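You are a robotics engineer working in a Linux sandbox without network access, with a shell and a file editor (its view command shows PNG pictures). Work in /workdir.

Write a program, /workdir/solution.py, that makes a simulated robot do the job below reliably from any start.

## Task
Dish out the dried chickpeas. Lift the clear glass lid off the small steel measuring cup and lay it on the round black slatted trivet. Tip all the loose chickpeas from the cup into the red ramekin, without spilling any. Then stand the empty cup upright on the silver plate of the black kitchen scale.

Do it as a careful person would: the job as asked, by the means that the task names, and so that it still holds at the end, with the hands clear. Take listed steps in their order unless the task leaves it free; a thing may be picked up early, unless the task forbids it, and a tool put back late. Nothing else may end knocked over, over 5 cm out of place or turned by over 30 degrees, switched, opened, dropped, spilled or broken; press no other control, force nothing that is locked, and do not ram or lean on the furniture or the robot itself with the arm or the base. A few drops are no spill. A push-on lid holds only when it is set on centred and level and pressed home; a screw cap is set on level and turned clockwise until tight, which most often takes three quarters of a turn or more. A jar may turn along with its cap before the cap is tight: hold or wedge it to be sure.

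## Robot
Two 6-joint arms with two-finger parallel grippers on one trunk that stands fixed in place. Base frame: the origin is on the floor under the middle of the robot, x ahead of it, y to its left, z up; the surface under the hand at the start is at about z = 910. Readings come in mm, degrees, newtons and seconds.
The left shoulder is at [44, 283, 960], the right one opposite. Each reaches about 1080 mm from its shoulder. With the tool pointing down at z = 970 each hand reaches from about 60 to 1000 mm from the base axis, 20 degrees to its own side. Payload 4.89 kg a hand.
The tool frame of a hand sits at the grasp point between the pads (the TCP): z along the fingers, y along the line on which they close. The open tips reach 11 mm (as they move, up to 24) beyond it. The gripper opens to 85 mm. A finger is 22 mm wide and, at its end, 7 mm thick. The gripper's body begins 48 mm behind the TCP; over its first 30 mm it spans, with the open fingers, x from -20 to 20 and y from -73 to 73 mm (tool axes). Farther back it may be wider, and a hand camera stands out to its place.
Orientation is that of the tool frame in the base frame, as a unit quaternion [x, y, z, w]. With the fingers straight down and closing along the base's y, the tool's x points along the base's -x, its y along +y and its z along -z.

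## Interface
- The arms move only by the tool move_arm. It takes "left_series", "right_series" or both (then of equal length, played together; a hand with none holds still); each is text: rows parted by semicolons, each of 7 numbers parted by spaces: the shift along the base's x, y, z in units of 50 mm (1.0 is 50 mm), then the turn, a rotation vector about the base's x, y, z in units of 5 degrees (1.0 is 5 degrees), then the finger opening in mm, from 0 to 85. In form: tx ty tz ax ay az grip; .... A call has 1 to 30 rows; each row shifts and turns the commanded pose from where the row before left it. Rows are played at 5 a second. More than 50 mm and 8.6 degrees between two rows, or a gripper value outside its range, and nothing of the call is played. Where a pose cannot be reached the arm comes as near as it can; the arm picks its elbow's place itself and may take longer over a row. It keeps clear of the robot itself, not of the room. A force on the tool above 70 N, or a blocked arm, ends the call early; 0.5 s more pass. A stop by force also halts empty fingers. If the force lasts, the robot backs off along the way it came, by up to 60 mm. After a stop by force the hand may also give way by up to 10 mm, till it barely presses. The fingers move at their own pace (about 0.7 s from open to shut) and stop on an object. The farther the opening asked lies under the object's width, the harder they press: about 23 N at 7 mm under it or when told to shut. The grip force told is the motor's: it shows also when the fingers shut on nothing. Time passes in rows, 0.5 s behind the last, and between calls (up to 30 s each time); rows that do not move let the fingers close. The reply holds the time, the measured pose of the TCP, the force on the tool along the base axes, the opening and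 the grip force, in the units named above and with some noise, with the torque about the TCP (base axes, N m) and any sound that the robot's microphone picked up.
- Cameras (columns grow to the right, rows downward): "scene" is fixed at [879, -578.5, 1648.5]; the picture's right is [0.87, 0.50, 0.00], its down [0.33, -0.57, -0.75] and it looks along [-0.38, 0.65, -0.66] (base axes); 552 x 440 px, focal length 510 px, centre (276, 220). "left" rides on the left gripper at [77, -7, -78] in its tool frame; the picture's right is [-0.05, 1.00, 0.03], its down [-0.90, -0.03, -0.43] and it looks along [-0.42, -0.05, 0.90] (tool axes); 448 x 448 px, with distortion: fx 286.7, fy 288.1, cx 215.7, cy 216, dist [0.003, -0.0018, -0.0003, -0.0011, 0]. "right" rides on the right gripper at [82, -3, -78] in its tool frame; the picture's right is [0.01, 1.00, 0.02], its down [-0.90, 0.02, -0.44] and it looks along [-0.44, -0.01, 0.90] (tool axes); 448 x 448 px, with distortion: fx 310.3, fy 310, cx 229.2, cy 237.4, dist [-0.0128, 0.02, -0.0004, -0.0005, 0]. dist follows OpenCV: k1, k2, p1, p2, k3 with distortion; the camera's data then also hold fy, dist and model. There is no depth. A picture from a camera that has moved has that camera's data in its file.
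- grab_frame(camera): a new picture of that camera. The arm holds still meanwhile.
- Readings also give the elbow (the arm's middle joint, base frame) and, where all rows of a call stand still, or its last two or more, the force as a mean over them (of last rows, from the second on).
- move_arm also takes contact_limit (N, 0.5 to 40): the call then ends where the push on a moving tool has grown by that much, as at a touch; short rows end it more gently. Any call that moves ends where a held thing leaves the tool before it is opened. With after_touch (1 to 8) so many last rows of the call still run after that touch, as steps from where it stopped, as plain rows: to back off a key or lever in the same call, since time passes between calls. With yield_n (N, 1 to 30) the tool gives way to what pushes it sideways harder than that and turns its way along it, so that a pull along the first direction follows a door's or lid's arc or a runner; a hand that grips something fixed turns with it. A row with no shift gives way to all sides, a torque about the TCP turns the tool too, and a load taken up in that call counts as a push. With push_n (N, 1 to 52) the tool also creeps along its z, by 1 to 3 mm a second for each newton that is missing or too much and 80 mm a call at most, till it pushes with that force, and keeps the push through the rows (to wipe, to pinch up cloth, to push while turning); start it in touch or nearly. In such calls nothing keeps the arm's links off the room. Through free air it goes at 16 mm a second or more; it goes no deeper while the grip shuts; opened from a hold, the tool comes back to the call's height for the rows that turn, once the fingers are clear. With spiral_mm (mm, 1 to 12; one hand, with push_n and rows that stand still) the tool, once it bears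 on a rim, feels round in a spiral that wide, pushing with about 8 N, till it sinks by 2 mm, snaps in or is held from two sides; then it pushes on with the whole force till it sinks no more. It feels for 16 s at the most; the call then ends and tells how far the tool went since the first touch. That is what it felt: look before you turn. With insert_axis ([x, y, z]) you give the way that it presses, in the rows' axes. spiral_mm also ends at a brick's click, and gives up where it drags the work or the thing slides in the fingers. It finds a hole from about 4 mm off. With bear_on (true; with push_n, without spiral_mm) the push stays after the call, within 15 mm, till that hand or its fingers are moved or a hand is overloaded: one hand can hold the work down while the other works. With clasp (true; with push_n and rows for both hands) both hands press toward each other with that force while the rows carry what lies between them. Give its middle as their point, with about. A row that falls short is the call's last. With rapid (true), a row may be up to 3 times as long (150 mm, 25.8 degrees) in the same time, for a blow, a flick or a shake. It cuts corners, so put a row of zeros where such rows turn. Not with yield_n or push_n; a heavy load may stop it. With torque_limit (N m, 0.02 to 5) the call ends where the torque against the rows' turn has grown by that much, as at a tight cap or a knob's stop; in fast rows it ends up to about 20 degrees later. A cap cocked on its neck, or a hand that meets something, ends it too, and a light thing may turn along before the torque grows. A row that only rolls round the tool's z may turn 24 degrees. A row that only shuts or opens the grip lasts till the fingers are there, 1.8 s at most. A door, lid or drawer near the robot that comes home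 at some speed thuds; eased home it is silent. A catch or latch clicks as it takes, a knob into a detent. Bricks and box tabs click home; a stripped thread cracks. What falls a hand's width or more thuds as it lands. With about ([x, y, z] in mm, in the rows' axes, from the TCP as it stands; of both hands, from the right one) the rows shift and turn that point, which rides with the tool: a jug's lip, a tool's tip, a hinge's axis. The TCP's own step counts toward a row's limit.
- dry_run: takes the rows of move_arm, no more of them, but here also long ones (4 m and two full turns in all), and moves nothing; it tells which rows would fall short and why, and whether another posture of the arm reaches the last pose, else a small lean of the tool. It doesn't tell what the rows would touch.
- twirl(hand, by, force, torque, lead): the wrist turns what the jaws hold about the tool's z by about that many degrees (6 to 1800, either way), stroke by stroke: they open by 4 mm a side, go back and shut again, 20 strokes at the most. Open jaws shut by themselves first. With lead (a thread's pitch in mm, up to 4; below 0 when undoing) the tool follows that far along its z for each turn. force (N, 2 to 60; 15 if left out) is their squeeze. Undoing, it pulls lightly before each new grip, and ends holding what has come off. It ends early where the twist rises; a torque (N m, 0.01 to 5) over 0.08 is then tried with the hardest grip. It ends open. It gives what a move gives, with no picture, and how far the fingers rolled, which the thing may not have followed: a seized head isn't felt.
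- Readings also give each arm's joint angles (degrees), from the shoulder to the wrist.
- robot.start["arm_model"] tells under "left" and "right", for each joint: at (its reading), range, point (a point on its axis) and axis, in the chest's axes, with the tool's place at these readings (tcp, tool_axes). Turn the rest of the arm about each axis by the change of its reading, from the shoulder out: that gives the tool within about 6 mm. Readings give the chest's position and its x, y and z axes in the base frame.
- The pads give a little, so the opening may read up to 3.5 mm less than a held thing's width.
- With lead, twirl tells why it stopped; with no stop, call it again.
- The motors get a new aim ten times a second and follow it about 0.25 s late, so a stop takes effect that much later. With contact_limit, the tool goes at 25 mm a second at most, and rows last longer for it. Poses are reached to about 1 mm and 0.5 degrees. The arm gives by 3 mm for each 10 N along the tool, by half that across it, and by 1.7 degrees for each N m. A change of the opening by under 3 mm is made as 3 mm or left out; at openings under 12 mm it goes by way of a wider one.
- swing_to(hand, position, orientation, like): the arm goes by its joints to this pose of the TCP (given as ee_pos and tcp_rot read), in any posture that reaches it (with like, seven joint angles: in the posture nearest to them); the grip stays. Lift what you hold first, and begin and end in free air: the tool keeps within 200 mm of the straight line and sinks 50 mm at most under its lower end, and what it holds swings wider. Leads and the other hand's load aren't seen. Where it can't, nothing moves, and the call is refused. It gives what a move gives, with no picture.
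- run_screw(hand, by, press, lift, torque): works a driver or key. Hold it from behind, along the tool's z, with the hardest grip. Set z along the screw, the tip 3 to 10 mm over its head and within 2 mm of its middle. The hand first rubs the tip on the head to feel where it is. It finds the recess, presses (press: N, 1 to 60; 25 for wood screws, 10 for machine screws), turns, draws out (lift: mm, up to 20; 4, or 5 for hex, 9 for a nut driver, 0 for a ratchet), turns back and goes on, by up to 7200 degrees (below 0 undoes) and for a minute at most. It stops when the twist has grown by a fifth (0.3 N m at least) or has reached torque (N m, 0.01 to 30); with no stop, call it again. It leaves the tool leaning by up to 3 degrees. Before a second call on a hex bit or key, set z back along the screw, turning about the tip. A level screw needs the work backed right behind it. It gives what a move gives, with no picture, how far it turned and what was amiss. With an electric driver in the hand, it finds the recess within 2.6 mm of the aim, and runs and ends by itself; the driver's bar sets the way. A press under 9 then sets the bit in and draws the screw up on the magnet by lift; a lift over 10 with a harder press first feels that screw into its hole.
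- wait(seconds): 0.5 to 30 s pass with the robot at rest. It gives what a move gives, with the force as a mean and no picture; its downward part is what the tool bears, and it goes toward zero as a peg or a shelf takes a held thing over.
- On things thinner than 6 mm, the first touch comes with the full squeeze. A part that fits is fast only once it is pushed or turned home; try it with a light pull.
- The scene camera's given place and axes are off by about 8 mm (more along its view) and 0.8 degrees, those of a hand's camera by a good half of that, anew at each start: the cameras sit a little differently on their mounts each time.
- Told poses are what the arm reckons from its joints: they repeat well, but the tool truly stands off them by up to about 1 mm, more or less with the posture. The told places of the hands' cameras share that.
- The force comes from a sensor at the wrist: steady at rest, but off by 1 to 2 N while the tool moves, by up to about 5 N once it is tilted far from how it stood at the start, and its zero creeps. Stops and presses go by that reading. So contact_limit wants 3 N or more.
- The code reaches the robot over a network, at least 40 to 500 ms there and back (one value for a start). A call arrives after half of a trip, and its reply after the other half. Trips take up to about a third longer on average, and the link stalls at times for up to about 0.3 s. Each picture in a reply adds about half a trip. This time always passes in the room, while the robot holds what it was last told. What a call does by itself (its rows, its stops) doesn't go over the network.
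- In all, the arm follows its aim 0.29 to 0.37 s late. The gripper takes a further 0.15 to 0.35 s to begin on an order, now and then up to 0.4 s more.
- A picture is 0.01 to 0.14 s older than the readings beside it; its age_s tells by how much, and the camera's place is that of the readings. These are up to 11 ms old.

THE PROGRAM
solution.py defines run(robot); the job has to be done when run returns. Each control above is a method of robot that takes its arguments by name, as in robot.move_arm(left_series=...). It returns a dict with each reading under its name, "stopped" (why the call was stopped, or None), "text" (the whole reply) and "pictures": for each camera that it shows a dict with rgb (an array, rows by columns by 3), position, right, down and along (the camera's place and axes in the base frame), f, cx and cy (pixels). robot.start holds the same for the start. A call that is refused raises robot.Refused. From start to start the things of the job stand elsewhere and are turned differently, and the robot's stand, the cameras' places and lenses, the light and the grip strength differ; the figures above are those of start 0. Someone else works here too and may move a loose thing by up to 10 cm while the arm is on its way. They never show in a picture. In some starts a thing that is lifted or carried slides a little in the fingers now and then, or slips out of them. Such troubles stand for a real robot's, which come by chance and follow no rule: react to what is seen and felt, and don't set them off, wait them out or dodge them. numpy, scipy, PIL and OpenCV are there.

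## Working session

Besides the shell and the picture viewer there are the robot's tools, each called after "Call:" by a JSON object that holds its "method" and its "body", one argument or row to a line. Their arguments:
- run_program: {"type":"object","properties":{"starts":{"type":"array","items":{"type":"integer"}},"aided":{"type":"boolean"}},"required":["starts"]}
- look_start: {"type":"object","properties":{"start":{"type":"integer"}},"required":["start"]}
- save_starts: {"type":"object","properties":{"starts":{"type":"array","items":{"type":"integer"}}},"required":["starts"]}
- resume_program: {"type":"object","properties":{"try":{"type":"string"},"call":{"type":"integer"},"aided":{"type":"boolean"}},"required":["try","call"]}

Start 0 reads:
clock: 0.0
left_ee_pos: [405.8, 244.9, 1268.9]
left_tcp_rot: [0.0, 1.0, -0.001, 0.0]
left_force: [0.0, 0.0, 0.0]
left_wrist_torque: [0.0, 0.0, 0.0]
left_finger_gap: 85.3
left_finger_force: 0.0
left_joint angles: [6.6, -14.0, 0.0, 83.3, 69.3, 89.9, 6.6]
left_elbow: [-43.0, 424.9, 1372.0]
right_ee_pos: [378.8, -84.2, 1229.4]
right_tcp_rot: [0.0, 1.0, 0.002, 0.0]
right_force: [0.0, 0.0, 0.0]
right_wrist_torque: [0.0, 0.0, 0.0]
right_finger_gap: 85.3
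right_finger_force: 0.0
right_joint angles: [29.6, -5.3, 0.0, 82.3, 77.1, 89.8, 29.6]
right_elbow: [22.0, -432.9, 1383.1]
chest position: [-0.1, 0.1, 960.1]
chest axes: [[1.0, 0.0004, 0.0], [-0.0004, 1.0, 0.0], [0.0, 0.0, 1.0]]
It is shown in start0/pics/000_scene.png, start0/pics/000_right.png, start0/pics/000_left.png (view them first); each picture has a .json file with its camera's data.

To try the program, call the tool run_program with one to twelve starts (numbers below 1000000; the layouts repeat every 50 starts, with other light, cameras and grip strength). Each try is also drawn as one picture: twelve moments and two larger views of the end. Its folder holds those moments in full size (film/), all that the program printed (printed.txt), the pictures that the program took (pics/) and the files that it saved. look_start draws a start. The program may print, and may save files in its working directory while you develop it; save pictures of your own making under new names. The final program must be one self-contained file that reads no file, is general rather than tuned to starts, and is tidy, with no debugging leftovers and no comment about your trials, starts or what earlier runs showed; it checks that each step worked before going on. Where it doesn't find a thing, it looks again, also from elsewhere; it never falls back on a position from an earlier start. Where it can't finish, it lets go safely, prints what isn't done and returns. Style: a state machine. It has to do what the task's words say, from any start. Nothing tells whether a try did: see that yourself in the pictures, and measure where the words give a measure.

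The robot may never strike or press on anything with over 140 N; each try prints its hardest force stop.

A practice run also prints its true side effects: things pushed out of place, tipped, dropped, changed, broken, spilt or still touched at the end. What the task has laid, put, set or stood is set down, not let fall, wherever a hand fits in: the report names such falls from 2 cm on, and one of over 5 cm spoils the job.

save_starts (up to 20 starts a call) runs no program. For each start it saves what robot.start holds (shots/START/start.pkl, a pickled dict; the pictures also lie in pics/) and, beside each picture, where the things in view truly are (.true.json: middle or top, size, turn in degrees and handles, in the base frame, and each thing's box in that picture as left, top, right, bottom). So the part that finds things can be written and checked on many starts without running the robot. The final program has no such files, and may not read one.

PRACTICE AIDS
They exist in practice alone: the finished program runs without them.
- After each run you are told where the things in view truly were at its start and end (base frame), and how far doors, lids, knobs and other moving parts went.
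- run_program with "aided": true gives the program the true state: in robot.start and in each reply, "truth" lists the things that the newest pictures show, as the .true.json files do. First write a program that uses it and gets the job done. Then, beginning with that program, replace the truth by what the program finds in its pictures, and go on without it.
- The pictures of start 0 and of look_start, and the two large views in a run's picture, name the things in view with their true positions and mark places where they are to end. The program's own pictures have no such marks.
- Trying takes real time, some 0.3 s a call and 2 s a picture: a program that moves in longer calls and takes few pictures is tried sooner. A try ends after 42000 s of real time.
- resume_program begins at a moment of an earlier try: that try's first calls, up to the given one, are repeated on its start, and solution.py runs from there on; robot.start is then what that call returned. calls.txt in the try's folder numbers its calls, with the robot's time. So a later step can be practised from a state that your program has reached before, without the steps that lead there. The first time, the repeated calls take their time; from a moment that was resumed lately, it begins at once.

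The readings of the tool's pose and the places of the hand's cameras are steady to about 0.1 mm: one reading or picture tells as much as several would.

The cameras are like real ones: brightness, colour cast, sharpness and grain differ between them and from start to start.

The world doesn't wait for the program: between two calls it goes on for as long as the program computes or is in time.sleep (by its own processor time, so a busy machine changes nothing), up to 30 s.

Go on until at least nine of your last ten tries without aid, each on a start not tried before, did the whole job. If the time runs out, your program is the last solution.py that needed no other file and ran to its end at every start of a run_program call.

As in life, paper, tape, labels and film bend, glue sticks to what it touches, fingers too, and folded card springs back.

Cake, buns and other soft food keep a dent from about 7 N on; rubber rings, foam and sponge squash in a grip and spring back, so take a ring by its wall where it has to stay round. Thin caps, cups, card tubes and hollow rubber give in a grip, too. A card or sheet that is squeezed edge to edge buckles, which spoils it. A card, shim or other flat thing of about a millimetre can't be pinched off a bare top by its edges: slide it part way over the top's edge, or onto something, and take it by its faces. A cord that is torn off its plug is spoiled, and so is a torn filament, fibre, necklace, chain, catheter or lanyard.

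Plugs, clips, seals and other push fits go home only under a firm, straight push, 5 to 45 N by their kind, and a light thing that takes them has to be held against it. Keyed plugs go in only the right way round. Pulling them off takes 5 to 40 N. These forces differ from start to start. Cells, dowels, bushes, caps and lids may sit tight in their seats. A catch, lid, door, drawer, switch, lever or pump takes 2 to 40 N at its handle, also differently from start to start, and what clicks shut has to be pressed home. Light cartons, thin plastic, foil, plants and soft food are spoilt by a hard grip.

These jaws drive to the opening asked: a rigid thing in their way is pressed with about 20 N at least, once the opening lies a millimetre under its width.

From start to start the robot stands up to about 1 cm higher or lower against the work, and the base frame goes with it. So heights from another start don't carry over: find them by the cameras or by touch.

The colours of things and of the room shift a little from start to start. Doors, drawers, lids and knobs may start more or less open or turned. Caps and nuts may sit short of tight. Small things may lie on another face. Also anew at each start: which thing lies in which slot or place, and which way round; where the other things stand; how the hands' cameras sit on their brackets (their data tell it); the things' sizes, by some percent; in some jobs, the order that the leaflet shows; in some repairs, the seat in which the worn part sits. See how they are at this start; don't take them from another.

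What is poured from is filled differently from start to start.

```bash
cd /workdir; ls -laR . | head -50; cat start0/pics/*.json; nproc; free -g; python3 -c "import cv2, scipy, numpy; print(cv2.__version__, scipy.__version__, numpy.__version__)"; pip list 2>/dev/null
```

```text
.:
total 16
drwxr-xr-x  4 agent agent 4096 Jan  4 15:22 .
drwxr-xr-x 22 root  root  4096 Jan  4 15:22 ..
drwxr-xr-x  2 agent agent 4096 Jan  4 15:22 pics
drwxr-xr-x  3 agent agent 4096 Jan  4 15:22 start0

./pics:
total 8
drwxr-xr-x 2 agent agent 4096 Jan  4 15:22 .
drwxr-xr-x 4 agent agent 4096 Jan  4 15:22 ..

./start0:
total 12
drwxr-xr-x 3 agent agent 4096 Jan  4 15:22 .
drwxr-xr-x 4 agent agent 4096 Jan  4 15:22 ..
drwxr-xr-x 2 agent agent 4096 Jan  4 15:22 pics

./start0/pics:
total 1040
drwxr-xr-x 2 agent agent   4096 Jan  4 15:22 .
drwxr-xr-x 3 agent agent   4096 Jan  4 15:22 ..
-rw-r--r-- 1 agent agent    275 Jan  1  1970 000_left.json
-rw-r--r-- 1 agent agent 309000 Jan  1  1970 000_left.png
-rw-r--r-- 1 agent agent    275 Jan  1  1970 000_right.json
-rw-r--r-- 1 agent agent 281936 Jan  1  1970 000_right.png
-rw-r--r-- 1 agent agent    195 Jan  1  1970 000_scene.json
-rw-r--r-- 1 agent agent 447850 Jan  1  1970 000_scene.png
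{"position": [328.8, 239.1, 1347.2], "right": [0.0541, 0.9979, -0.0337], "down": [0.904, -0.0346, 0.426], "along": [0.4239, -0.0536, -0.9041], "f": 286.7, "cx": 215.7, "cy": 216.0, "fy": 288.1, "dist": [0.003, -0.0018, -0.0003, -0.0011, 0], "model": "radial", "age_s": 0.026}{"position": [297.5, -86.7, 1307.6], "right": [-0.0086, 0.9999, -0.0122], "down": [0.8991, 0.0131, 0.4376], "along": [0.4378, -0.0072, -0.899], "f": 310.3, "cx": 229.2, "cy": 237.4, "fy": 310.0, "dist": [-0.0128, 0.02, -0.0004, -0.0005, 0], "model": "radial", "age_s": 0.052}{"position": [879.0, -578.5, 1648.5], "right": [0.8672, 0.498, 0.0], "down": [0.3268, -0.5691, -0.7546], "along": [-0.3758, 0.6543, -0.6562], "f": 510.2, "cx": 276.0, "cy": 220.0, "age_s": 0.059}2
               total        used        free      shared  buff/cache   available
Mem:               3           0           3           0           0           3
Swap:              0           0           0
4.12.0 1.16.1 2.3.5
```

View /workdir/start0/pics/000_scene.png

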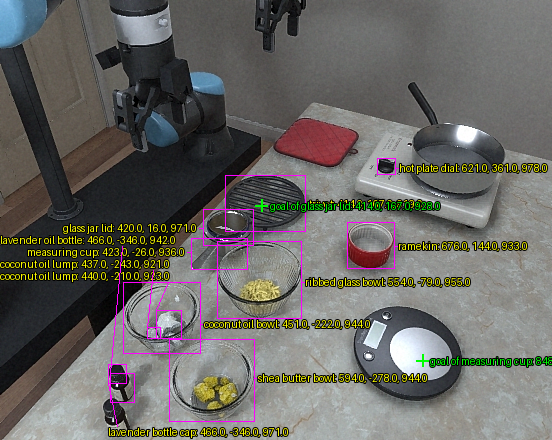

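View /workdir/start0/pics/000_right.png

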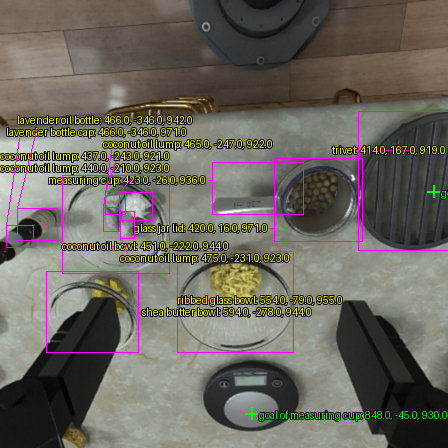

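View /workdir/start0/pics/000_left.png

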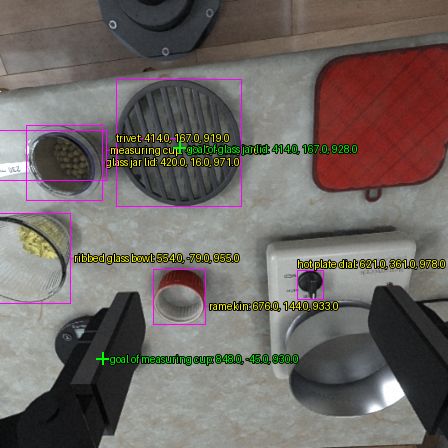

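Call:
{"method": "save_starts", "body": {
  "starts": [0,1,2,3,4,5,6,7,8,9,10,11,12,13,14,15,16,17,18,19]
}}

```text
shots/0: start.pkl, pics/000_scene.true.json, pics/000_right.true.json, pics/000_left.true.json
shots/1: start.pkl, pics/000_scene.true.json, pics/000_right.true.json, pics/000_left.true.json
shots/2: start.pkl, pics/000_scene.true.json, pics/000_right.true.json, pics/000_left.true.json
shots/3: start.pkl, pics/000_scene.true.json, pics/000_right.true.json, pics/000_left.true.json
shots/4: start.pkl, pics/000_scene.true.json, pics/000_right.true.json, pics/000_left.true.json
shots/5: start.pkl, pics/000_scene.true.json, pics/000_right.true.json, pics/000_left.true.json
shots/6: start.pkl, pics/000_scene.true.json, pics/000_right.true.json, pics/000_left.true.json
shots/7: start.pkl, pics/000_scene.true.json, pics/000_right.true.json, pics/000_left.true.json
shots/8: start.pkl, pics/000_scene.true.json, pics/000_right.true.json, pics/000_left.true.json
shots/9: start.pkl, pics/000_scene.true.json, pics/000_right.true.json, pics/000_left.true.json
shots/10: start.pkl, pics/000_scene.true.json, pics/000_right.true.json, pics/000_left.true.json
shots/11: start.pkl, pics/000_scene.true.json, pics/000_right.true.json, pics/000_left.true.json
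shots/12: start.pkl, pics/000_scene.true.json, pics/000_right.true.json, pics/000_left.true.json
shots/13: start.pkl, pics/000_scene.true.json, pics/000_right.true.json, pics/000_left.true.json
shots/14: start.pkl, pics/000_scene.true.json, pics/000_right.true.json, pics/000_left.true.json
shots/15: start.pkl, pics/000_scene.true.json, pics/000_right.true.json, pics/000_left.true.json
shots/16: start.pkl, pics/000_scene.true.json, pics/000_right.true.json, pics/000_left.true.json
shots/17: start.pkl, pics/000_scene.true.json, pics/000_right.true.json, pics/000_left.true.json
shots/18: start.pkl, pics/000_scene.true.json, pics/000_right.true.json, pics/000_left.true.json
shots/19: start.pkl, pics/000_scene.true.json, pics/000_right.true.json, pics/000_left.true.json
```

```bash
cd /workdir; ls shots/0 shots/0/pics; cat shots/0/pics/000_scene.true.json; echo; cat shots/0/pics/000_right.true.json; python3 -c "
import pickle
d=pickle.load(open('shots/0/start.pkl','rb'))
for k,v in d.items():
    if k=='pictures':
        for c,p in v.items(): print(c,{a:(b if a!='rgb' else b.shape) for a,b in p.items()})
    else: print(k,':',v)
"
```

```text
shots/0:
pics
start.pkl

shots/0/pics:
000_left.json
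000_left.png
000_left.true.json
000_right.json
000_right.png
000_right.true.json
000_scene.json
000_scene.png
000_scene.true.json
{"time_s": 0.0, "things": [{"name": "glass jar lid", "centre": [420.0, 16.0, 971.0], "size": [101.0, 101.0, 17.0], "yaw": -86.0, "tilt": 0, "foot_top_z": [962.0, 979.0], "box": [203, 209, 253, 245]}, {"name": "trivet", "top": [414.0, 167.0, 928.0], "size": [122.0, 122.0], "yaw": -171.0}, {"name": "measuring cup", "centre": [423.0, -26.0, 936.0], "size": [165.0, 78.0, 52.0], "yaw": -86.0, "tilt": 0, "foot_top_z": [910.0, 962.0], "handles": [[426.0, -74.0, 960.0]], "box": [191, 238, 247, 269]}, {"name": "ramekin", "centre": [676.0, 144.0, 933.0], "size": [90.0, 88.0, 46.0], "yaw": 147.0, "tilt": 0, "foot_top_z": [910.0, 956.0], "box": [347, 222, 394, 268]}, {"name": "scale plate", "top": [848.0, -45.0, 930.0], "size": [100.0, 100.0], "yaw": -87.0}, {"name": "coconut oil bowl", "centre": [451.0, -222.0, 944.0], "size": [127.0, 127.0, 69.0], "yaw": -86.0, "tilt": 0, "foot_top_z": [910.0, 979.0], "box": [123, 282, 200, 353]}, {"name": "ribbed glass bowl", "centre": [554.0, -79.0, 955.0], "size": [144.0, 144.0, 90.0], "yaw": -42.0, "tilt": 0, "foot_top_z": [910.0, 1000.0], "box": [217, 241, 301, 318]}, {"name": "coconut oil lump", "centre": [440.0, -210.0, 923.0], "corners": [[458.0, -215.0, 922.0], [438.0, -190.0, 920.0], [424.0, -205.0, 924.0], [440.0, -232.0, 921.0]], "top_z": 936.0, "box": [156, 310, 181, 338]}, {"name": "coconut oil lump", "centre": [437.0, -243.0, 921.0], "corners": [[451.0, -240.0, 919.0], [430.0, -229.0, 920.0], [425.0, -238.0, 916.0], [444.0, -253.0, 919.0]], "top_z": 931.0, "box": [147, 327, 160, 338]}, {"name": "trivet", "centre": [414.0, 167.0, 919.0], "size": [180.0, 180.0, 18.0], "yaw": -171.0, "tilt": 0, "foot_top_z":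 [910.0, 928.0], "box": [225, 175, 305, 231]}, {"name": "coconut oil lump", "centre": [475.0, -231.0, 923.0], "corners": [[490.0, -232.0, 924.0], [460.0, -223.0, 920.0], [459.0, -230.0, 920.0], [488.0, -237.0, 926.0]], "top_z": 932.0}, {"name": "coconut oil lump", "centre": [465.0, -247.0, 922.0], "corners": [[479.0, -240.0, 922.0], [473.0, -239.0, 916.0], [452.0, -249.0, 921.0], [463.0, -257.0, 919.0]], "top_z": 933.0}, {"name": "lavender bottle cap", "centre": [466.0, -346.0, 971.0], "size": [22.0, 22.0, 18.0], "yaw": -124.0, "tilt": 0, "foot_top_z": [962.0, 980.0], "box": [108, 364, 126, 383]}, {"name": "hot plate dial", "centre": [621.0, 361.0, 978.0], "handles": [[621.0, 361.0, 985.0]], "moves": "turns", "axis": [0.0, 0.0, -1.0], "pivot": [621.0, 361.0, 969.0], "now": 0.0, "shut_open": [0.0, 165.0], "box": [377, 158, 395, 174]}, {"name": "lavender oil bottle", "centre": [466.0, -346.0, 942.0], "size": [29.0, 29.0, 64.0], "yaw": -124.0, "tilt": 0, "foot_top_z": [910.0, 974.0], "box": [110, 373, 134, 402]}, {"name": "shea butter bowl", "centre": [594.0, -278.0, 944.0], "size": [127.0, 127.0, 69.0], "yaw": -76.0, "tilt": 0, "foot_top_z": [910.0, 979.0], "box": [169, 339, 254, 421]}]}
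{"time_s": 0.0, "things": [{"name": "glass jar lid", "centre": [420.0, 16.0, 971.0], "size": [101.0, 101.0, 17.0], "yaw": -86.0, "tilt": 0, "foot_top_z": [962.0, 979.0], "box": [274, 158, 362, 241]}, {"name": "trivet", "top": [414.0, 167.0, 928.0], "size": [122.0, 122.0], "yaw": -171.0}, {"name": "measuring cup", "centre": [423.0, -26.0, 936.0], "size": [165.0, 78.0, 52.0], "yaw": -86.0, "tilt": 0, "foot_top_z": [910.0, 962.0], "handles": [[426.0, -74.0, 960.0]], "box": [212, 162, 303, 214]}, {"name": "ramekin", "centre": [676.0, 144.0, 933.0], "size": [90.0, 88.0, 46.0], "yaw": 147.0, "tilt": 0, "foot_top_z": [910.0, 956.0]}, {"name": "scale plate", "top": [848.0, -45.0, 930.0], "size": [100.0, 100.0], "yaw": -87.0}, {"name": "coconut oil bowl", "centre": [451.0, -222.0, 944.0], "size": [127.0, 127.0, 69.0], "yaw": -86.0, "tilt": 0, "foot_top_z": [910.0, 979.0], "box": [62, 175, 169, 273]}, {"name": "ribbed glass bowl", "centre": [554.0, -79.0, 955.0], "size": [144.0, 144.0, 90.0], "yaw": -42.0, "tilt": 0, "foot_top_z": [910.0, 1000.0], "box": [177, 251, 293, 352]}, {"name": "coconut oil lump", "centre": [440.0, -210.0, 923.0], "corners": [[458.0, -215.0, 922.0], [438.0, -190.0, 920.0], [424.0, -205.0, 924.0], [440.0, -232.0, 921.0]], "top_z": 936.0, "box": [119, 192, 152, 220]}, {"name": "coconut oil lump", "centre": [437.0, -243.0, 921.0], "corners": [[451.0, -240.0, 919.0], [430.0, -229.0, 920.0], [425.0, -238.0, 916.0], [444.0, -253.0, 919.0]], "top_z": 931.0, "box": [105, 191, 125, 214]}, {"name": "trivet", "centre": [414.0, 167.0, 919.0], "size": [180.0, 180.0, 18.0], "yaw": -171.0, "tilt": 0, "foot_top_z": [910.0, 928.0], "box": [358, 111, 468, 250]}, {"name": "coconut oil lump", "centre": [475.0, -231.0, 923.0], "corners": [[490.0, -232.0, 924.0], [460.0, -223.0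, 920.0], [459.0, -230.0, 920.0], [488.0, -237.0, 926.0]], "top_z": 932.0, "box": [120, 211, 134, 238]}, {"name": "coconut oil lump", "centre": [465.0, -247.0, 922.0], "corners": [[479.0, -240.0, 922.0], [473.0, -239.0, 916.0], [452.0, -249.0, 921.0], [463.0, -257.0, 919.0]], "top_z": 933.0, "box": [103, 207, 120, 231]}, {"name": "lavender bottle cap", "centre": [466.0, -346.0, 971.0], "size": [22.0, 22.0, 18.0], "yaw": -124.0, "tilt": 0, "foot_top_z": [962.0, 980.0], "box": [6, 225, 33, 247]}, {"name": "hot plate dial", "centre": [621.0, 361.0, 978.0], "handles": [[621.0, 361.0, 985.0]], "moves": "turns", "axis": [0.0, 0.0, -1.0], "pivot": [621.0, 361.0, 969.0], "now": 0.0, "shut_open": [0.0, 165.0]}, {"name": "lavender oil bottle", "centre": [466.0, -346.0, 942.0], "size": [29.0, 29.0, 64.0], "yaw": -124.0, "tilt": 0, "foot_top_z": [910.0, 974.0], "box": [17, 208, 57, 240]}, {"name": "shea butter bowl", "centre": [594.0, -278.0, 944.0], "size": [127.0, 127.0, 69.0], "yaw": -76.0, "tilt": 0, "foot_top_z": [910.0, 979.0], "box": [46, 271, 138, 352]}]}stopped : None
text : clock: 0.0
left_ee_pos: [405.8, 244.9, 1268.9]
left_tcp_rot: [0.0, 1.0, -0.001, 0.0]
left_force: [0.0, 0.0, 0.0]
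left_wrist_torque: [0.0, 0.0, 0.0]
left_finger_gap: 85.3
left_finger_force: 0.0
left_joint angles: [6.6, -14.0, 0.0, 83.3, 69.3, 89.9, 6.6]
left_elbow: [-43.0, 424.9, 1372.0]
right_ee_pos: [378.8, -84.2, 1229.4]
right_tcp_rot: [0.0, 1.0, 0.002, 0.0]
right_force: [0.0, 0.0, 0.0]
right_wrist_torque: [0.0, 0.0, 0.0]
right_finger_gap: 85.3
right_finger_force: 0.0
right_joint angles: [29.6, -5.3, 0.0, 82.3, 77.1, 89.8, 29.6]
right_elbow: [22.0, -432.9, 1383.1]
chest position: [-0.1, 0.1, 960.1]
chest axes: [[1.0, 0.0004, 0.0], [-0.0004, 1.0, 0.0], [0.0, 0.0, 1.0]]
clock : 0.0
left_ee_pos : [405.8, 244.9, 1268.9]
left_tcp_rot : [0.0, 1.0, -0.001, 0.0]
left_force : [0.0, 0.0, 0.0]
left_wrist_torque : [0.0, 0.0, 0.0]
left_finger_gap : 85.3
left_finger_force : 0.0
left_joint angles : [6.6, -14.0, 0.0, 83.3, 69.3, 89.9, 6.6]
left_elbow : [-43.0, 424.9, 1372.0]
right_ee_pos : [378.8, -84.2, 1229.4]
right_tcp_rot : [0.0, 1.0, 0.002, 0.0]
right_force : [0.0, 0.0, 0.0]
right_wrist_torque : [0.0, 0.0, 0.0]
right_finger_gap : 85.3
right_finger_force : 0.0
right_joint angles : [29.6, -5.3, 0.0, 82.3, 77.1, 89.8, 29.6]
right_elbow : [22.0, -432.9, 1383.1]
chest position : [-0.1, 0.1, 960.1]
chest axes : [[1.0, 0.0004, 0.0], [-0.0004, 1.0, 0.0], [0.0, 0.0, 1.0]]
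scene {'position': array([ 879. , -578.5, 1648.5]), 'right': array([0.8672, 0.498 , 0.    ]), 'down': array([ 0.3268, -0.5691, -0.7546]), 'along': array([-0.3758,  0.6543, -0.6562]), 'f': 510.2, 'cx': 276.0, 'cy': 220.0, 'age_s': 0.059, 'rgb': (440, 552, 3)}
right {'position': array([ 297.5,  -86.7, 1307.6]), 'right': array([-0.0086,  0.9999, -0.0122]), 'down': array([0.8991, 0.0131, 0.4376]), 'along': array([ 0.4378, -0.0072, -0.899 ]), 'f': 310.3, 'cx': 229.2, 'cy': 237.4, 'fy': 310.0, 'dist': array([-0.0128,  0.02  , -0.0004, -0.0005,  0.    ]), 'model': 'radial', 'age_s': 0.052, 'rgb': (448, 448, 3)}
left {'position': array([ 328.8,  239.1, 1347.2]), 'right': array([ 0.0541,  0.9979, -0.0337]), 'down': array([ 0.904 , -0.0346,  0.426 ]), 'along': array([ 0.4239, -0.0536, -0.9041]), 'f': 286.7, 'cx': 215.7, 'cy': 216.0, 'fy': 288.1, 'dist': array([ 0.003 , -0.0018, -0.0003, -0.0011,  0.    ]), 'model': 'radial', 'age_s': 0.026, 'rgb': (448, 448, 3)}
arm_model : {'left': {'at': [6.62, -14.03, 0.0, 83.35, 69.34, 89.95, 6.63], 'range': [[-170.0, 170.0], [-95.0, 112.0], [0.0, 0.0], [2.0, 164.0], [-66.0, 273.0], [-170.0, 170.0], [-175.0, 175.0]], 'point': [[60.0, 420.0, 0.0], [44.1, 282.9, 0.0], [44.1, 282.9, 0.0], [-43.1, 424.9, 412.3], [321.2, 382.6, 550.8], [306.5, 256.5, 550.8], [405.9, 244.9, 450.8]], 'axis': [[0.0, 0.0, -1.0], [0.1153, 0.9933, 0.0], [0.0, 0.0, 0.0], [0.1153, 0.9933, 0.0], [-0.1153, -0.9933, 0.0], [0.9933, -0.1153, 0.0004], [-0.0003, 0.0009, 1.0]], 'slides': [False, False, False, False, False, False, False], 'tcp': [405.9, 244.7, 308.8], 'tool_axes': [[-1.0, -0.0002, -0.0003], [-0.0002, 1.0, -0.0009], [0.0003, -0.0009, -1.0]]}, 'right': {'at': [29.56, -5.33, 0.0, 82.33, 77.13, 89.83, 29.56], 'range': [[-170.0, 170.0], [-95.0, 112.0], [0.0, 0.0], [2.0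, 164.0], [-66.0, 273.0], [-170.0, 170.0], [-175.0, 175.0]], 'point': [[60.0, -420.0, 0.0], [-8.1, -300.0, 0.0], [-8.1, -300.0, 0.0], [22.2, -433.4, 423.2], [354.5, -244.9, 511.3], [291.8, -134.5, 511.3], [378.8, -84.8, 411.5]], 'axis': [[0.0, 0.0, 1.0], [-0.4934, 0.8698, 0.0], [0.0, 0.0, 0.0], [-0.4934, 0.8698, 0.0], [0.4934, -0.8698, 0.0], [-0.8698, -0.4934, -0.0021], [0.0004, 0.0035, -1.0]], 'slides': [False, False, False, False, False, False, False], 'tcp': [378.9, -84.3, 269.5], 'tool_axes': [[-1.0, 0.0, -0.0004], [0.0, 1.0, 0.0035], [0.0004, 0.0035, -1.0]]}}
```

```bash
cd /workdir; mkdir -p dev v; cat > dev/mont.py <<'E'
import sys,cv2,numpy as np
def mont(ims,cols,out,scale=1,labels=None):
    h=max(i.shape[0] for i in ims); w=max(i.shape[1] for i in ims)
    rows=(len(ims)+cols-1)//cols
    M=np.zeros((rows*h,cols*w,3),np.uint8)
    for k,i in enumerate(ims):
        i=i.copy()
        if labels: cv2.putText(i,str(labels[k]),(4,16),0,0.55,(0,255,255),1)
        M[k//cols*h:k//cols*h+i.shape[0],k%cols*w:k%cols*w+i.shape[1]]=i
    if scale!=1: M=cv2.resize(M,None,fx=scale,fy=scale,interpolation=cv2.INTER_AREA if scale<1 else cv2.INTER_CUBIC)
    cv2.imwrite(out,M)
if __name__=='__main__':
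    out=sys.argv[1]; cols=int(sys.argv[2]); sc=float(sys.argv[3])
    mont([cv2.imread(f) for f in sys.argv[4:]],cols,out,sc,[f[-28:] for f in sys.argv[4:]])
E
python3 dev/mont.py v/a.png 3 1 shots/{0,1,2,3,4,5,6,7,8}/pics/000_scene.png;python3 dev/mont.py v/b.png 3 1 shots/{9,10,11,12,13,14,15,16,17}/pics/000_scene.png
```

```text
(no output)
```

View /workdir/v/a.png

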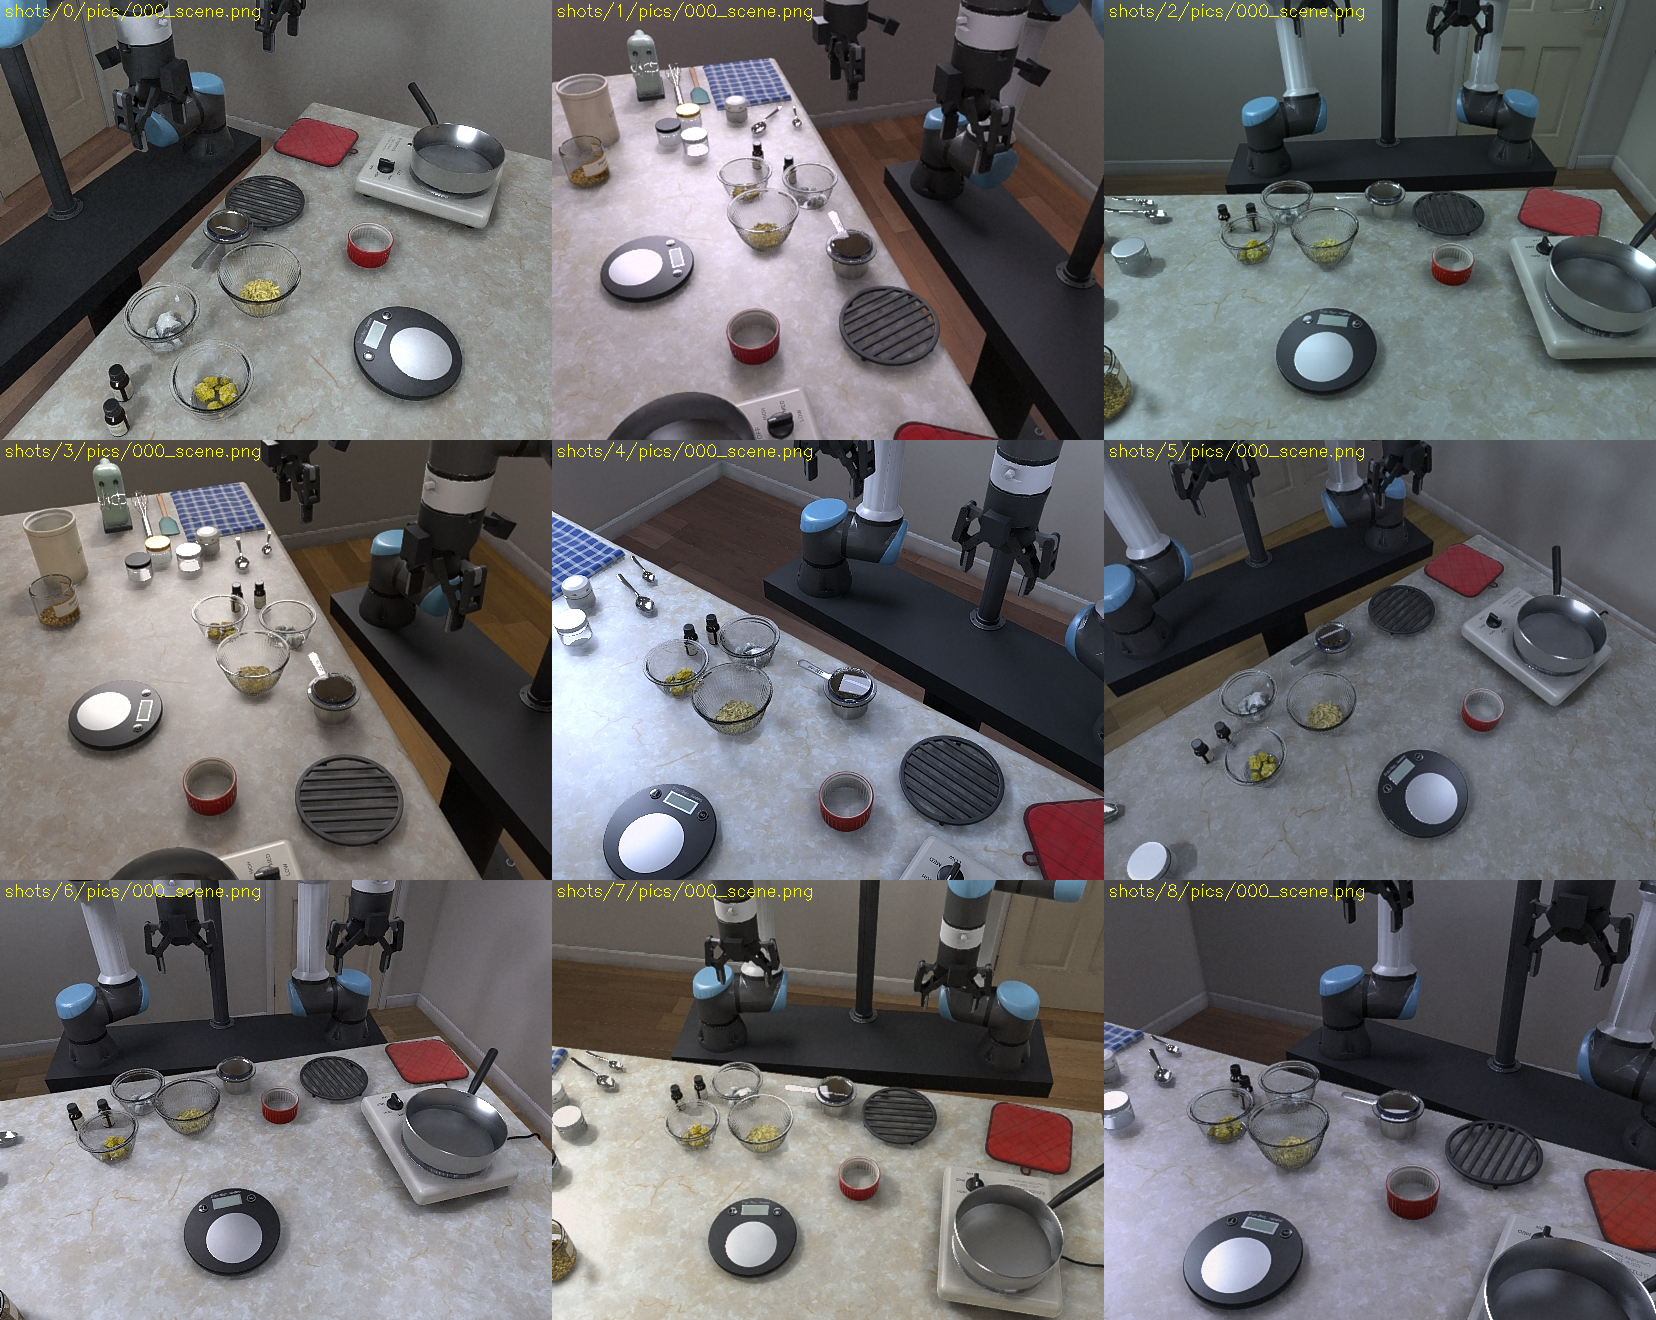

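```bash
cd /workdir; cat > dev/stat.py <<'E'
import json,glob,pickle,sys
for s in sorted(int(p.split('/')[1]) for p in glob.glob('shots/*')):
    T={}
    for c in ['scene','left','right']:
        for t in json.load(open(f'shots/{s}/pics/000_{c}.true.json'))['things']:
            T[t['name']+('T' if 'top' in t else '')]=t
    d=pickle.load(open(f'shots/{s}/start.pkl','rb'))
    def f(n):
        t=T.get(n)
        if not t: return '-'
        return ','.join(str(int(v)) for v in t.get('centre',t.get('top')))+' ['+','.join(str(int(v)) for v in t['size'])+'] y%d'%t['yaw']
    print(s,'| lid',f('glass jar lid'),'| cup',f('measuring cup'),T['measuring cup']['handles'],'| ram',f('ramekin'),'| tri',f('trivet'),'| sc',f('scale plateT'),'| rib',f('ribbed glass bowl'),'| coc',f('coconut oil bowl'))
    #print('   ',d['left_ee_pos'],d['right_ee_pos'],d['left_tcp_rot'],d['chest position'])
E
mv dev/stat.py dev/stats0.py; python3 dev/stats0.py; python3 - <<'E'
import pickle
for s in range(20):
    d=pickle.load(open(f'/workdir/shots/{s}/start.pkl','rb'))
    print(s,d['left_ee_pos'],d['right_ee_pos'],d['left_tcp_rot'],d['chest position'],d['arm_model']['left']['point'][0],[ (p['f'],p['rgb'].shape[:2]) for p in d['pictures'].values()], d['pictures']['scene']['position'])
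E
```

```text
0 | lid 420,16,971 [101,101,17] y-86 | cup 423,-26,936 [165,78,52] y-86 [[426.0, -74.0, 960.0]] | ram 676,144,933 [90,88,46] y147 | tri 414,167,919 [180,180,18] y-171 | sc 848,-45,930 [100,100] y-87 | rib 554,-79,955 [144,144,90] y-42 | coc 451,-222,944 [127,127,69] y-86
1 | lid 449,-69,973 [101,101,17] y-90 | cup 449,-111,939 [165,78,52] y-90 [[449.0, -160.0, 963.0]] | ram 673,66,936 [90,88,46] y104 | tri 435,100,922 [180,180,18] y-165 | sc 861,-175,932 [100,100] y-87 | rib 596,-197,958 [144,144,90] y-58 | coc 464,-309,947 [127,127,69] y-90
2 | lid 489,-66,965 [101,101,17] y-93 | cup 486,-108,930 [165,78,52] y-93 [[484.0, -157.0, 954.0]] | ram 722,57,927 [90,88,46] y83 | tri 523,90,913 [180,180,18] y-179 | sc 927,-215,924 [100,100] y-102 | rib - | coc 491,-307,939 [127,127,69] y-93
3 | lid 410,-59,966 [101,101,17] y-96 | cup 405,-101,931 [165,78,52] y-96 [[400.0, -149.0, 955.0]] | ram 686,36,928 [90,88,46] y-178 | tri 479,140,914 [180,180,18] y160 | sc 822,-220,925 [100,100] y-112 | rib 522,-191,950 [144,144,90] y-132 | coc 401,-300,940 [127,127,69] y-96
4 | lid 441,-33,975 [101,101,17] y-86 | cup 444,-75,940 [165,78,52] y-86 [[447.0, -124.0, 964.0]] | ram 623,103,937 [90,88,46] y120 | tri 464,211,923 [180,180,18] y-91 | sc 875,-89,934 [100,100] y-75 | rib 610,-173,959 [144,144,90] y-97 | coc 472,-272,948 [127,127,69] y-86
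5 | lid 478,-22,962 [101,101,17] y-83 | cup 483,-64,928 [165,78,52] y-83 [[488.0, -112.0, 952.0]] | ram 822,158,925 [90,88,46] y34 | tri 459,196,911 [180,180,18] y-75 | sc 915,-56,921 [100,100] y-78 | rib - | coc 521,-259,936 [127,127,69] y-83
6 | lid 403,20,966 [101,101,17] y-84 | cup 408,-22,931 [165,78,52] y-84 [[413.0, -71.0, 955.0]] | ram 517,115,928 [90,88,46] y2 | tri 418,275,914 [180,180,18] y17 | sc 850,-21,925 [100,100] y-84 | rib 533,-98,950 [144,144,90] y-113 | coc 444,-217,940 [127,127,69] y-84
7 | lid 421,-41,976 [101,101,17] y-94 | cup 418,-83,941 [165,78,52] y-94 [[414.0, -131.0, 965.0]] | ram 647,32,938 [90,88,46] y81 | tri 443,114,924 [180,180,18] y-90 | sc 824,-172,935 [100,100] y-85 | rib 550,-197,960 [144,144,90] y-56 | coc 419,-281,950 [127,127,69] y-94
8 | lid 422,-34,968 [101,101,17] y-84 | cup 426,-76,933 [165,78,52] y-84 [[432.0, -125.0, 957.0]] | ram 581,88,930 [90,88,46] y42 | tri 400,160,916 [180,180,18] y-177 | sc 846,-63,927 [100,100] y-74 | rib 599,-158,952 [144,144,90] y-59 | coc 463,-271,942 [127,127,69] y-84
9 | lid 405,12,965 [101,101,17] y-87 | cup 407,-30,931 [165,78,52] y-87 [[410.0, -79.0, 955.0]] | ram 635,174,928 [90,88,46] y78 | tri 424,234,914 [180,180,18] y-121 | sc 844,-73,925 [100,100] y-85 | rib 569,-89,950 [144,144,90] y-119 | coc 432,-227,939 [127,127,69] y-87
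10 | lid 489,32,977 [101,101,17] y-84 | cup 494,-10,942 [165,78,52] y-84 [[499.0, -58.0, 966.0]] | ram 665,142,939 [90,88,46] y161 | tri - | sc 914,-30,936 [100,100] y-85 | rib - | coc 531,-205,951 [127,127,69] y-84
11 | lid 453,40,975 [101,101,17] y-85 | cup 457,-2,940 [165,78,52] y-85 [[460.0, -50.0, 964.0]] | ram 693,168,937 [90,88,46] y-136 | tri - | sc 873,-2,934 [100,100] y-75 | rib 636,-92,959 [144,144,90] y-56 | coc 487,-198,949 [127,127,69] y-85
12 | lid 417,-15,970 [101,101,17] y-90 | cup 417,-58,935 [165,78,52] y-90 [[417.0, -106.0, 959.0]] | ram 618,147,932 [90,88,46] y91 | tri 461,262,918 [180,180,18] y-177 | sc 856,-91,929 [100,100] y-75 | rib 598,-153,954 [144,144,90] y-79 | coc 432,-256,944 [127,127,69] y-90
13 | lid 429,34,964 [101,101,17] y-86 | cup 432,-9,929 [165,78,52] y-86 [[436.0, -57.0, 953.0]] | ram 643,70,926 [90,88,46] y-37 | tri 429,203,912 [180,180,18] y-3 | sc 874,-56,923 [100,100] y-95 | rib 561,-47,948 [144,144,90] y-48 | coc 462,-205,938 [127,127,69] y-86
14 | lid 463,-101,964 [101,101,17] y-96 | cup 458,-143,929 [165,78,52] y-96 [[453.0, -191.0, 953.0]] | ram 648,-76,926 [90,88,46] y91 | tri 522,142,912 [180,180,18] y-121 | sc 903,-230,923 [100,100] y-108 | rib 565,-250,948 [144,144,90] y-120 | coc 451,-341,938 [127,127,69] y-96
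15 | lid 420,36,976 [101,101,17] y-87 | cup 422,-6,941 [165,78,52] y-87 [[425.0, -55.0, 965.0]] | ram 639,56,938 [90,88,46] y-10 | tri - | sc 874,-26,935 [100,100] y-76 | rib - | coc 447,-204,950 [127,127,69] y-87
16 | lid 469,-94,973 [101,101,17] y-92 | cup 468,-136,939 [165,78,52] y-92 [[467.0, -185.0, 963.0]] | ram 789,-35,936 [90,88,46] y-3 | tri 473,135,922 [180,180,18] y-26 | sc 887,-217,932 [100,100] y-73 | rib - | coc 477,-335,947 [127,127,69] y-92
17 | lid 461,-2,974 [101,101,17] y-91 | cup 461,-45,939 [165,78,52] y-91 [[461.0, -93.0, 963.0]] | ram 730,64,936 [90,88,46] y-62 | tri 489,216,922 [180,180,18] y107 | sc 913,-98,933 [100,100] y-98 | rib 596,-142,958 [144,144,90] y-86 | coc 474,-243,948 [127,127,69] y-91
18 | lid 432,-48,970 [101,101,17] y-92 | cup 431,-91,936 [165,78,52] y-92 [[430.0, -139.0, 960.0]] | ram 615,97,933 [90,88,46] y-109 | tri 445,228,919 [180,180,18] y106 | sc 842,-138,929 [100,100] y-81 | rib 569,-187,955 [144,144,90] y-98 | coc 441,-289,944 [127,127,69] y-92
19 | lid 482,5,979 [101,101,17] y-89 | cup 483,-37,944 [165,78,52] y-89 [[484.0, -86.0, 968.0]] | ram 840,90,941 [90,88,46] y10 | tri 512,229,927 [180,180,18] y-66 | sc 922,-60,938 [100,100] y-91 | rib 633,-93,963 [144,144,90] y-145 | coc 503,-235,952 [127,127,69] y-89
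0 [405.8, 244.9, 1268.9] [378.8, -84.2, 1229.4] [0.0, 1.0, -0.001, 0.0] [-0.1, 0.1, 960.1] [60.0, 420.0, 0.0] [(510.2, (440, 552)), (310.3, (448, 448)), (286.7, (448, 448))] [ 879.  -578.5 1648.5]
1 [368.4, 121.7, 1294.0] [432.5, -195.3, 1252.9] [0.001, 1.0, 0.0, 0.0] [-0.1, 0.0, 959.8] [60.0, 420.0, 0.0] [(535.9, (440, 552)), (296.9, (448, 448)), (279.8, (448, 448))] [ 735.5  665.4 1692. ]
2 [372.4, 107.0, 1276.0] [329.5, -204.8, 1306.0] [0.001, 1.0, -0.001, 0.001] [0.3, 0.0, 959.9] [60.0, 420.0, 0.0] [(445.2, (440, 552)), (266.0, (448, 448)), (265.9, (448, 448))] [1401.1 -153.3 1589.8]
3 [368.2, 122.2, 1270.8] [419.5, -221.5, 1269.6] [0.0, 1.0, 0.0, 0.0] [0.1, 0.0, 959.8] [60.0, 420.0, 0.0] [(577.0, (440, 552)), (290.7, (448, 448)), (308.0, (448, 448))] [ 788.   637.9 1723.9]
4 [354.7, 157.5, 1277.0] [359.8, -145.0, 1320.3] [0.0, 1.0, -0.001, 0.0] [0.1, 0.0, 959.9] [60.0, 420.0, 0.0] [(591.7, (440, 552)), (293.7, (448, 448)), (308.0, (448, 448))] [1056.2  430.5 1814.7]
5 [433.4, 192.4, 1240.0] [358.0, -149.1, 1304.1] [0.0, 1.0, 0.0, 0.0] [0.1, 0.1, 960.1] [60.0, 420.0, 0.0] [(438.0, (440, 552)), (290.5, (448, 448)), (280.4, (448, 448))] [1118.8 -313.6 1765.6]
6 [484.3, 281.8, 1255.5] [381.3, -71.3, 1233.1] [0.0, 1.0, 0.0, 0.0] [0.0, 0.0, 960.0] [60.0, 420.0, 0.0] [(434.3, (440, 552)), (312.8, (448, 448)), (305.2, (448, 448))] [1273.2  -10.8 1638.3]
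7 [436.3, 186.4, 1259.9] [414.9, -230.3, 1276.0] [0.0, 1.0, 0.001, 0.0] [0.1, -0.0, 960.2] [60.0, 420.0, 0.0] [(604.4, (440, 552)), (300.2, (448, 448)), (318.4, (448, 448))] [1419.8   48.6 2005.6]
8 [413.5, 232.6, 1290.9] [368.3, -120.4, 1295.9] [0.0, 1.0, 0.0, 0.0] [-0.1, -0.0, 960.0] [60.0, 420.0, 0.0] [(569.5, (440, 552)), (309.2, (448, 448)), (276.6, (448, 448))] [1193.6  409.2 1621.9]
9 [426.6, 207.0, 1259.7] [466.4, -86.5, 1201.8] [0.0, 1.0, 0.0, 0.0] [0.2, 0.1, 960.0] [60.0, 420.0, 0.0] [(604.4, (440, 552)), (297.6, (448, 448)), (333.1, (448, 448))] [ 276.7  839.4 1612.9]
10 [331.3, 201.9, 1328.6] [512.4, -282.1, 1229.6] [0.0, 1.0, 0.0, 0.0] [-0.0, 0.1, 959.9] [60.0, 420.0, 0.0] [(471.7, (440, 552)), (314.0, (448, 448)), (307.9, (448, 448))] [1119.   219.4 1825.8]
11 [382.4, 280.9, 1313.4] [458.0, -124.1, 1211.6] [0.0, 1.0, 0.0, 0.0] [-0.1, -0.1, 960.0] [60.0, 420.0, 0.0] [(552.2, (440, 552)), (289.9, (448, 448)), (275.8, (448, 448))] [1130.5  394.8 1778.5]
12 [425.6, 208.9, 1250.3] [445.6, -161.8, 1240.7] [0.0, 1.0, 0.0, 0.0] [-0.1, 0.1, 960.0] [60.0, 420.0, 0.0] [(570.0, (440, 552)), (326.2, (448, 448)), (288.9, (448, 448))] [ 939.8  466.8 1882. ]
13 [346.2, 175.9, 1303.3] [378.7, -81.5, 1276.9] [0.0, 1.0, 0.0, 0.0] [0.2, 0.1, 960.2] [60.0, 420.0, 0.0] [(548.7, (440, 552)), (315.8, (448, 448)), (317.2, (448, 448))] [ 696.4  864.8 1560.1]
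14 [442.7, 169.7, 1232.4] [454.8, -327.2, 1266.7] [0.001, 1.0, 0.0, 0.0] [-0.0, 0.1, 960.1] [60.0, 420.0, 0.0] [(436.7, (440, 552)), (305.8, (448, 448)), (324.7, (448, 448))] [1008.  -596.1 1749.4]
15 [317.9, 222.8, 1334.2] [512.4, -282.2, 1229.0] [-0.001, 1.0, 0.0, 0.001] [-0.0, 0.0, 959.9] [60.0, 420.0, 0.0] [(445.8, (440, 552)), (325.8, (448, 448)), (283.1, (448, 448))] [1289.6  133.6 1636.6]
16 [358.6, 148.6, 1271.3] [335.1, -195.4, 1334.2] [-0.001, 1.0, 0.001, 0.0] [0.0, 0.2, 959.9] [60.0, 420.0, 0.0] [(510.9, (440, 552)), (281.9, (448, 448)), (281.0, (448, 448))] [ 804.7 -796.3 1614.9]
17 [433.4, 192.8, 1241.2] [364.6, -131.3, 1272.2] [0.0, 1.0, 0.001, 0.001] [-0.0, -0.0, 960.0] [60.0, 420.0, 0.0] [(516.9, (440, 552)), (285.9, (448, 448)), (291.2, (448, 448))] [1294.5  194.9 1730.1]
18 [348.4, 170.9, 1320.8] [358.8, -146.8, 1293.9] [0.0, 1.0, 0.0, 0.0] [0.1, -0.0, 960.0] [60.0, 420.0, 0.0] [(517.4, (440, 552)), (330.1, (448, 448)), (306.0, (448, 448))] [ 574.5 -661.7 1714. ]
19 [492.9, 264.4, 1238.7] [462.4, -106.4, 1214.9] [0.0, 1.0, 0.0, -0.001] [-0.1, 0.1, 960.2] [60.0, 420.0, 0.0] [(604.4, (440, 552)), (282.9, (448, 448)), (334.5, (448, 448))] [1406.3 -638.5 1789. ]
```

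```bash
cd /workdir; python3 - <<'E'
import cv2,json,sys,numpy as np
sys.path.insert(0,'dev')
from mont import mont
ims=[];L=[]
for s in range(20):
    t=[t for t in json.load(open(f'shots/{s}/pics/000_scene.true.json'))['things'] if t['name']=='glass jar lid'][0]
    b=t['box'];cx=(b[0]+b[2])//2;cy=(b[1]+b[3])//2
    im=cv2.imread(f'shots/{s}/pics/000_scene.png')
    ims.append(cv2.resize(cv2.getRectSubPix(im,(110,100),(cx-10,cy)),None,fx=3,fy=3,interpolation=cv2.INTER_CUBIC));L.append(s)
mont(ims,5,'v/a.png',1,L)
E
python3 dev/mont.py v/b.png 4 1 shots/{0,1,2,3,4,5}/pics/000_{right,left}.png
```

```text
(no output)
```

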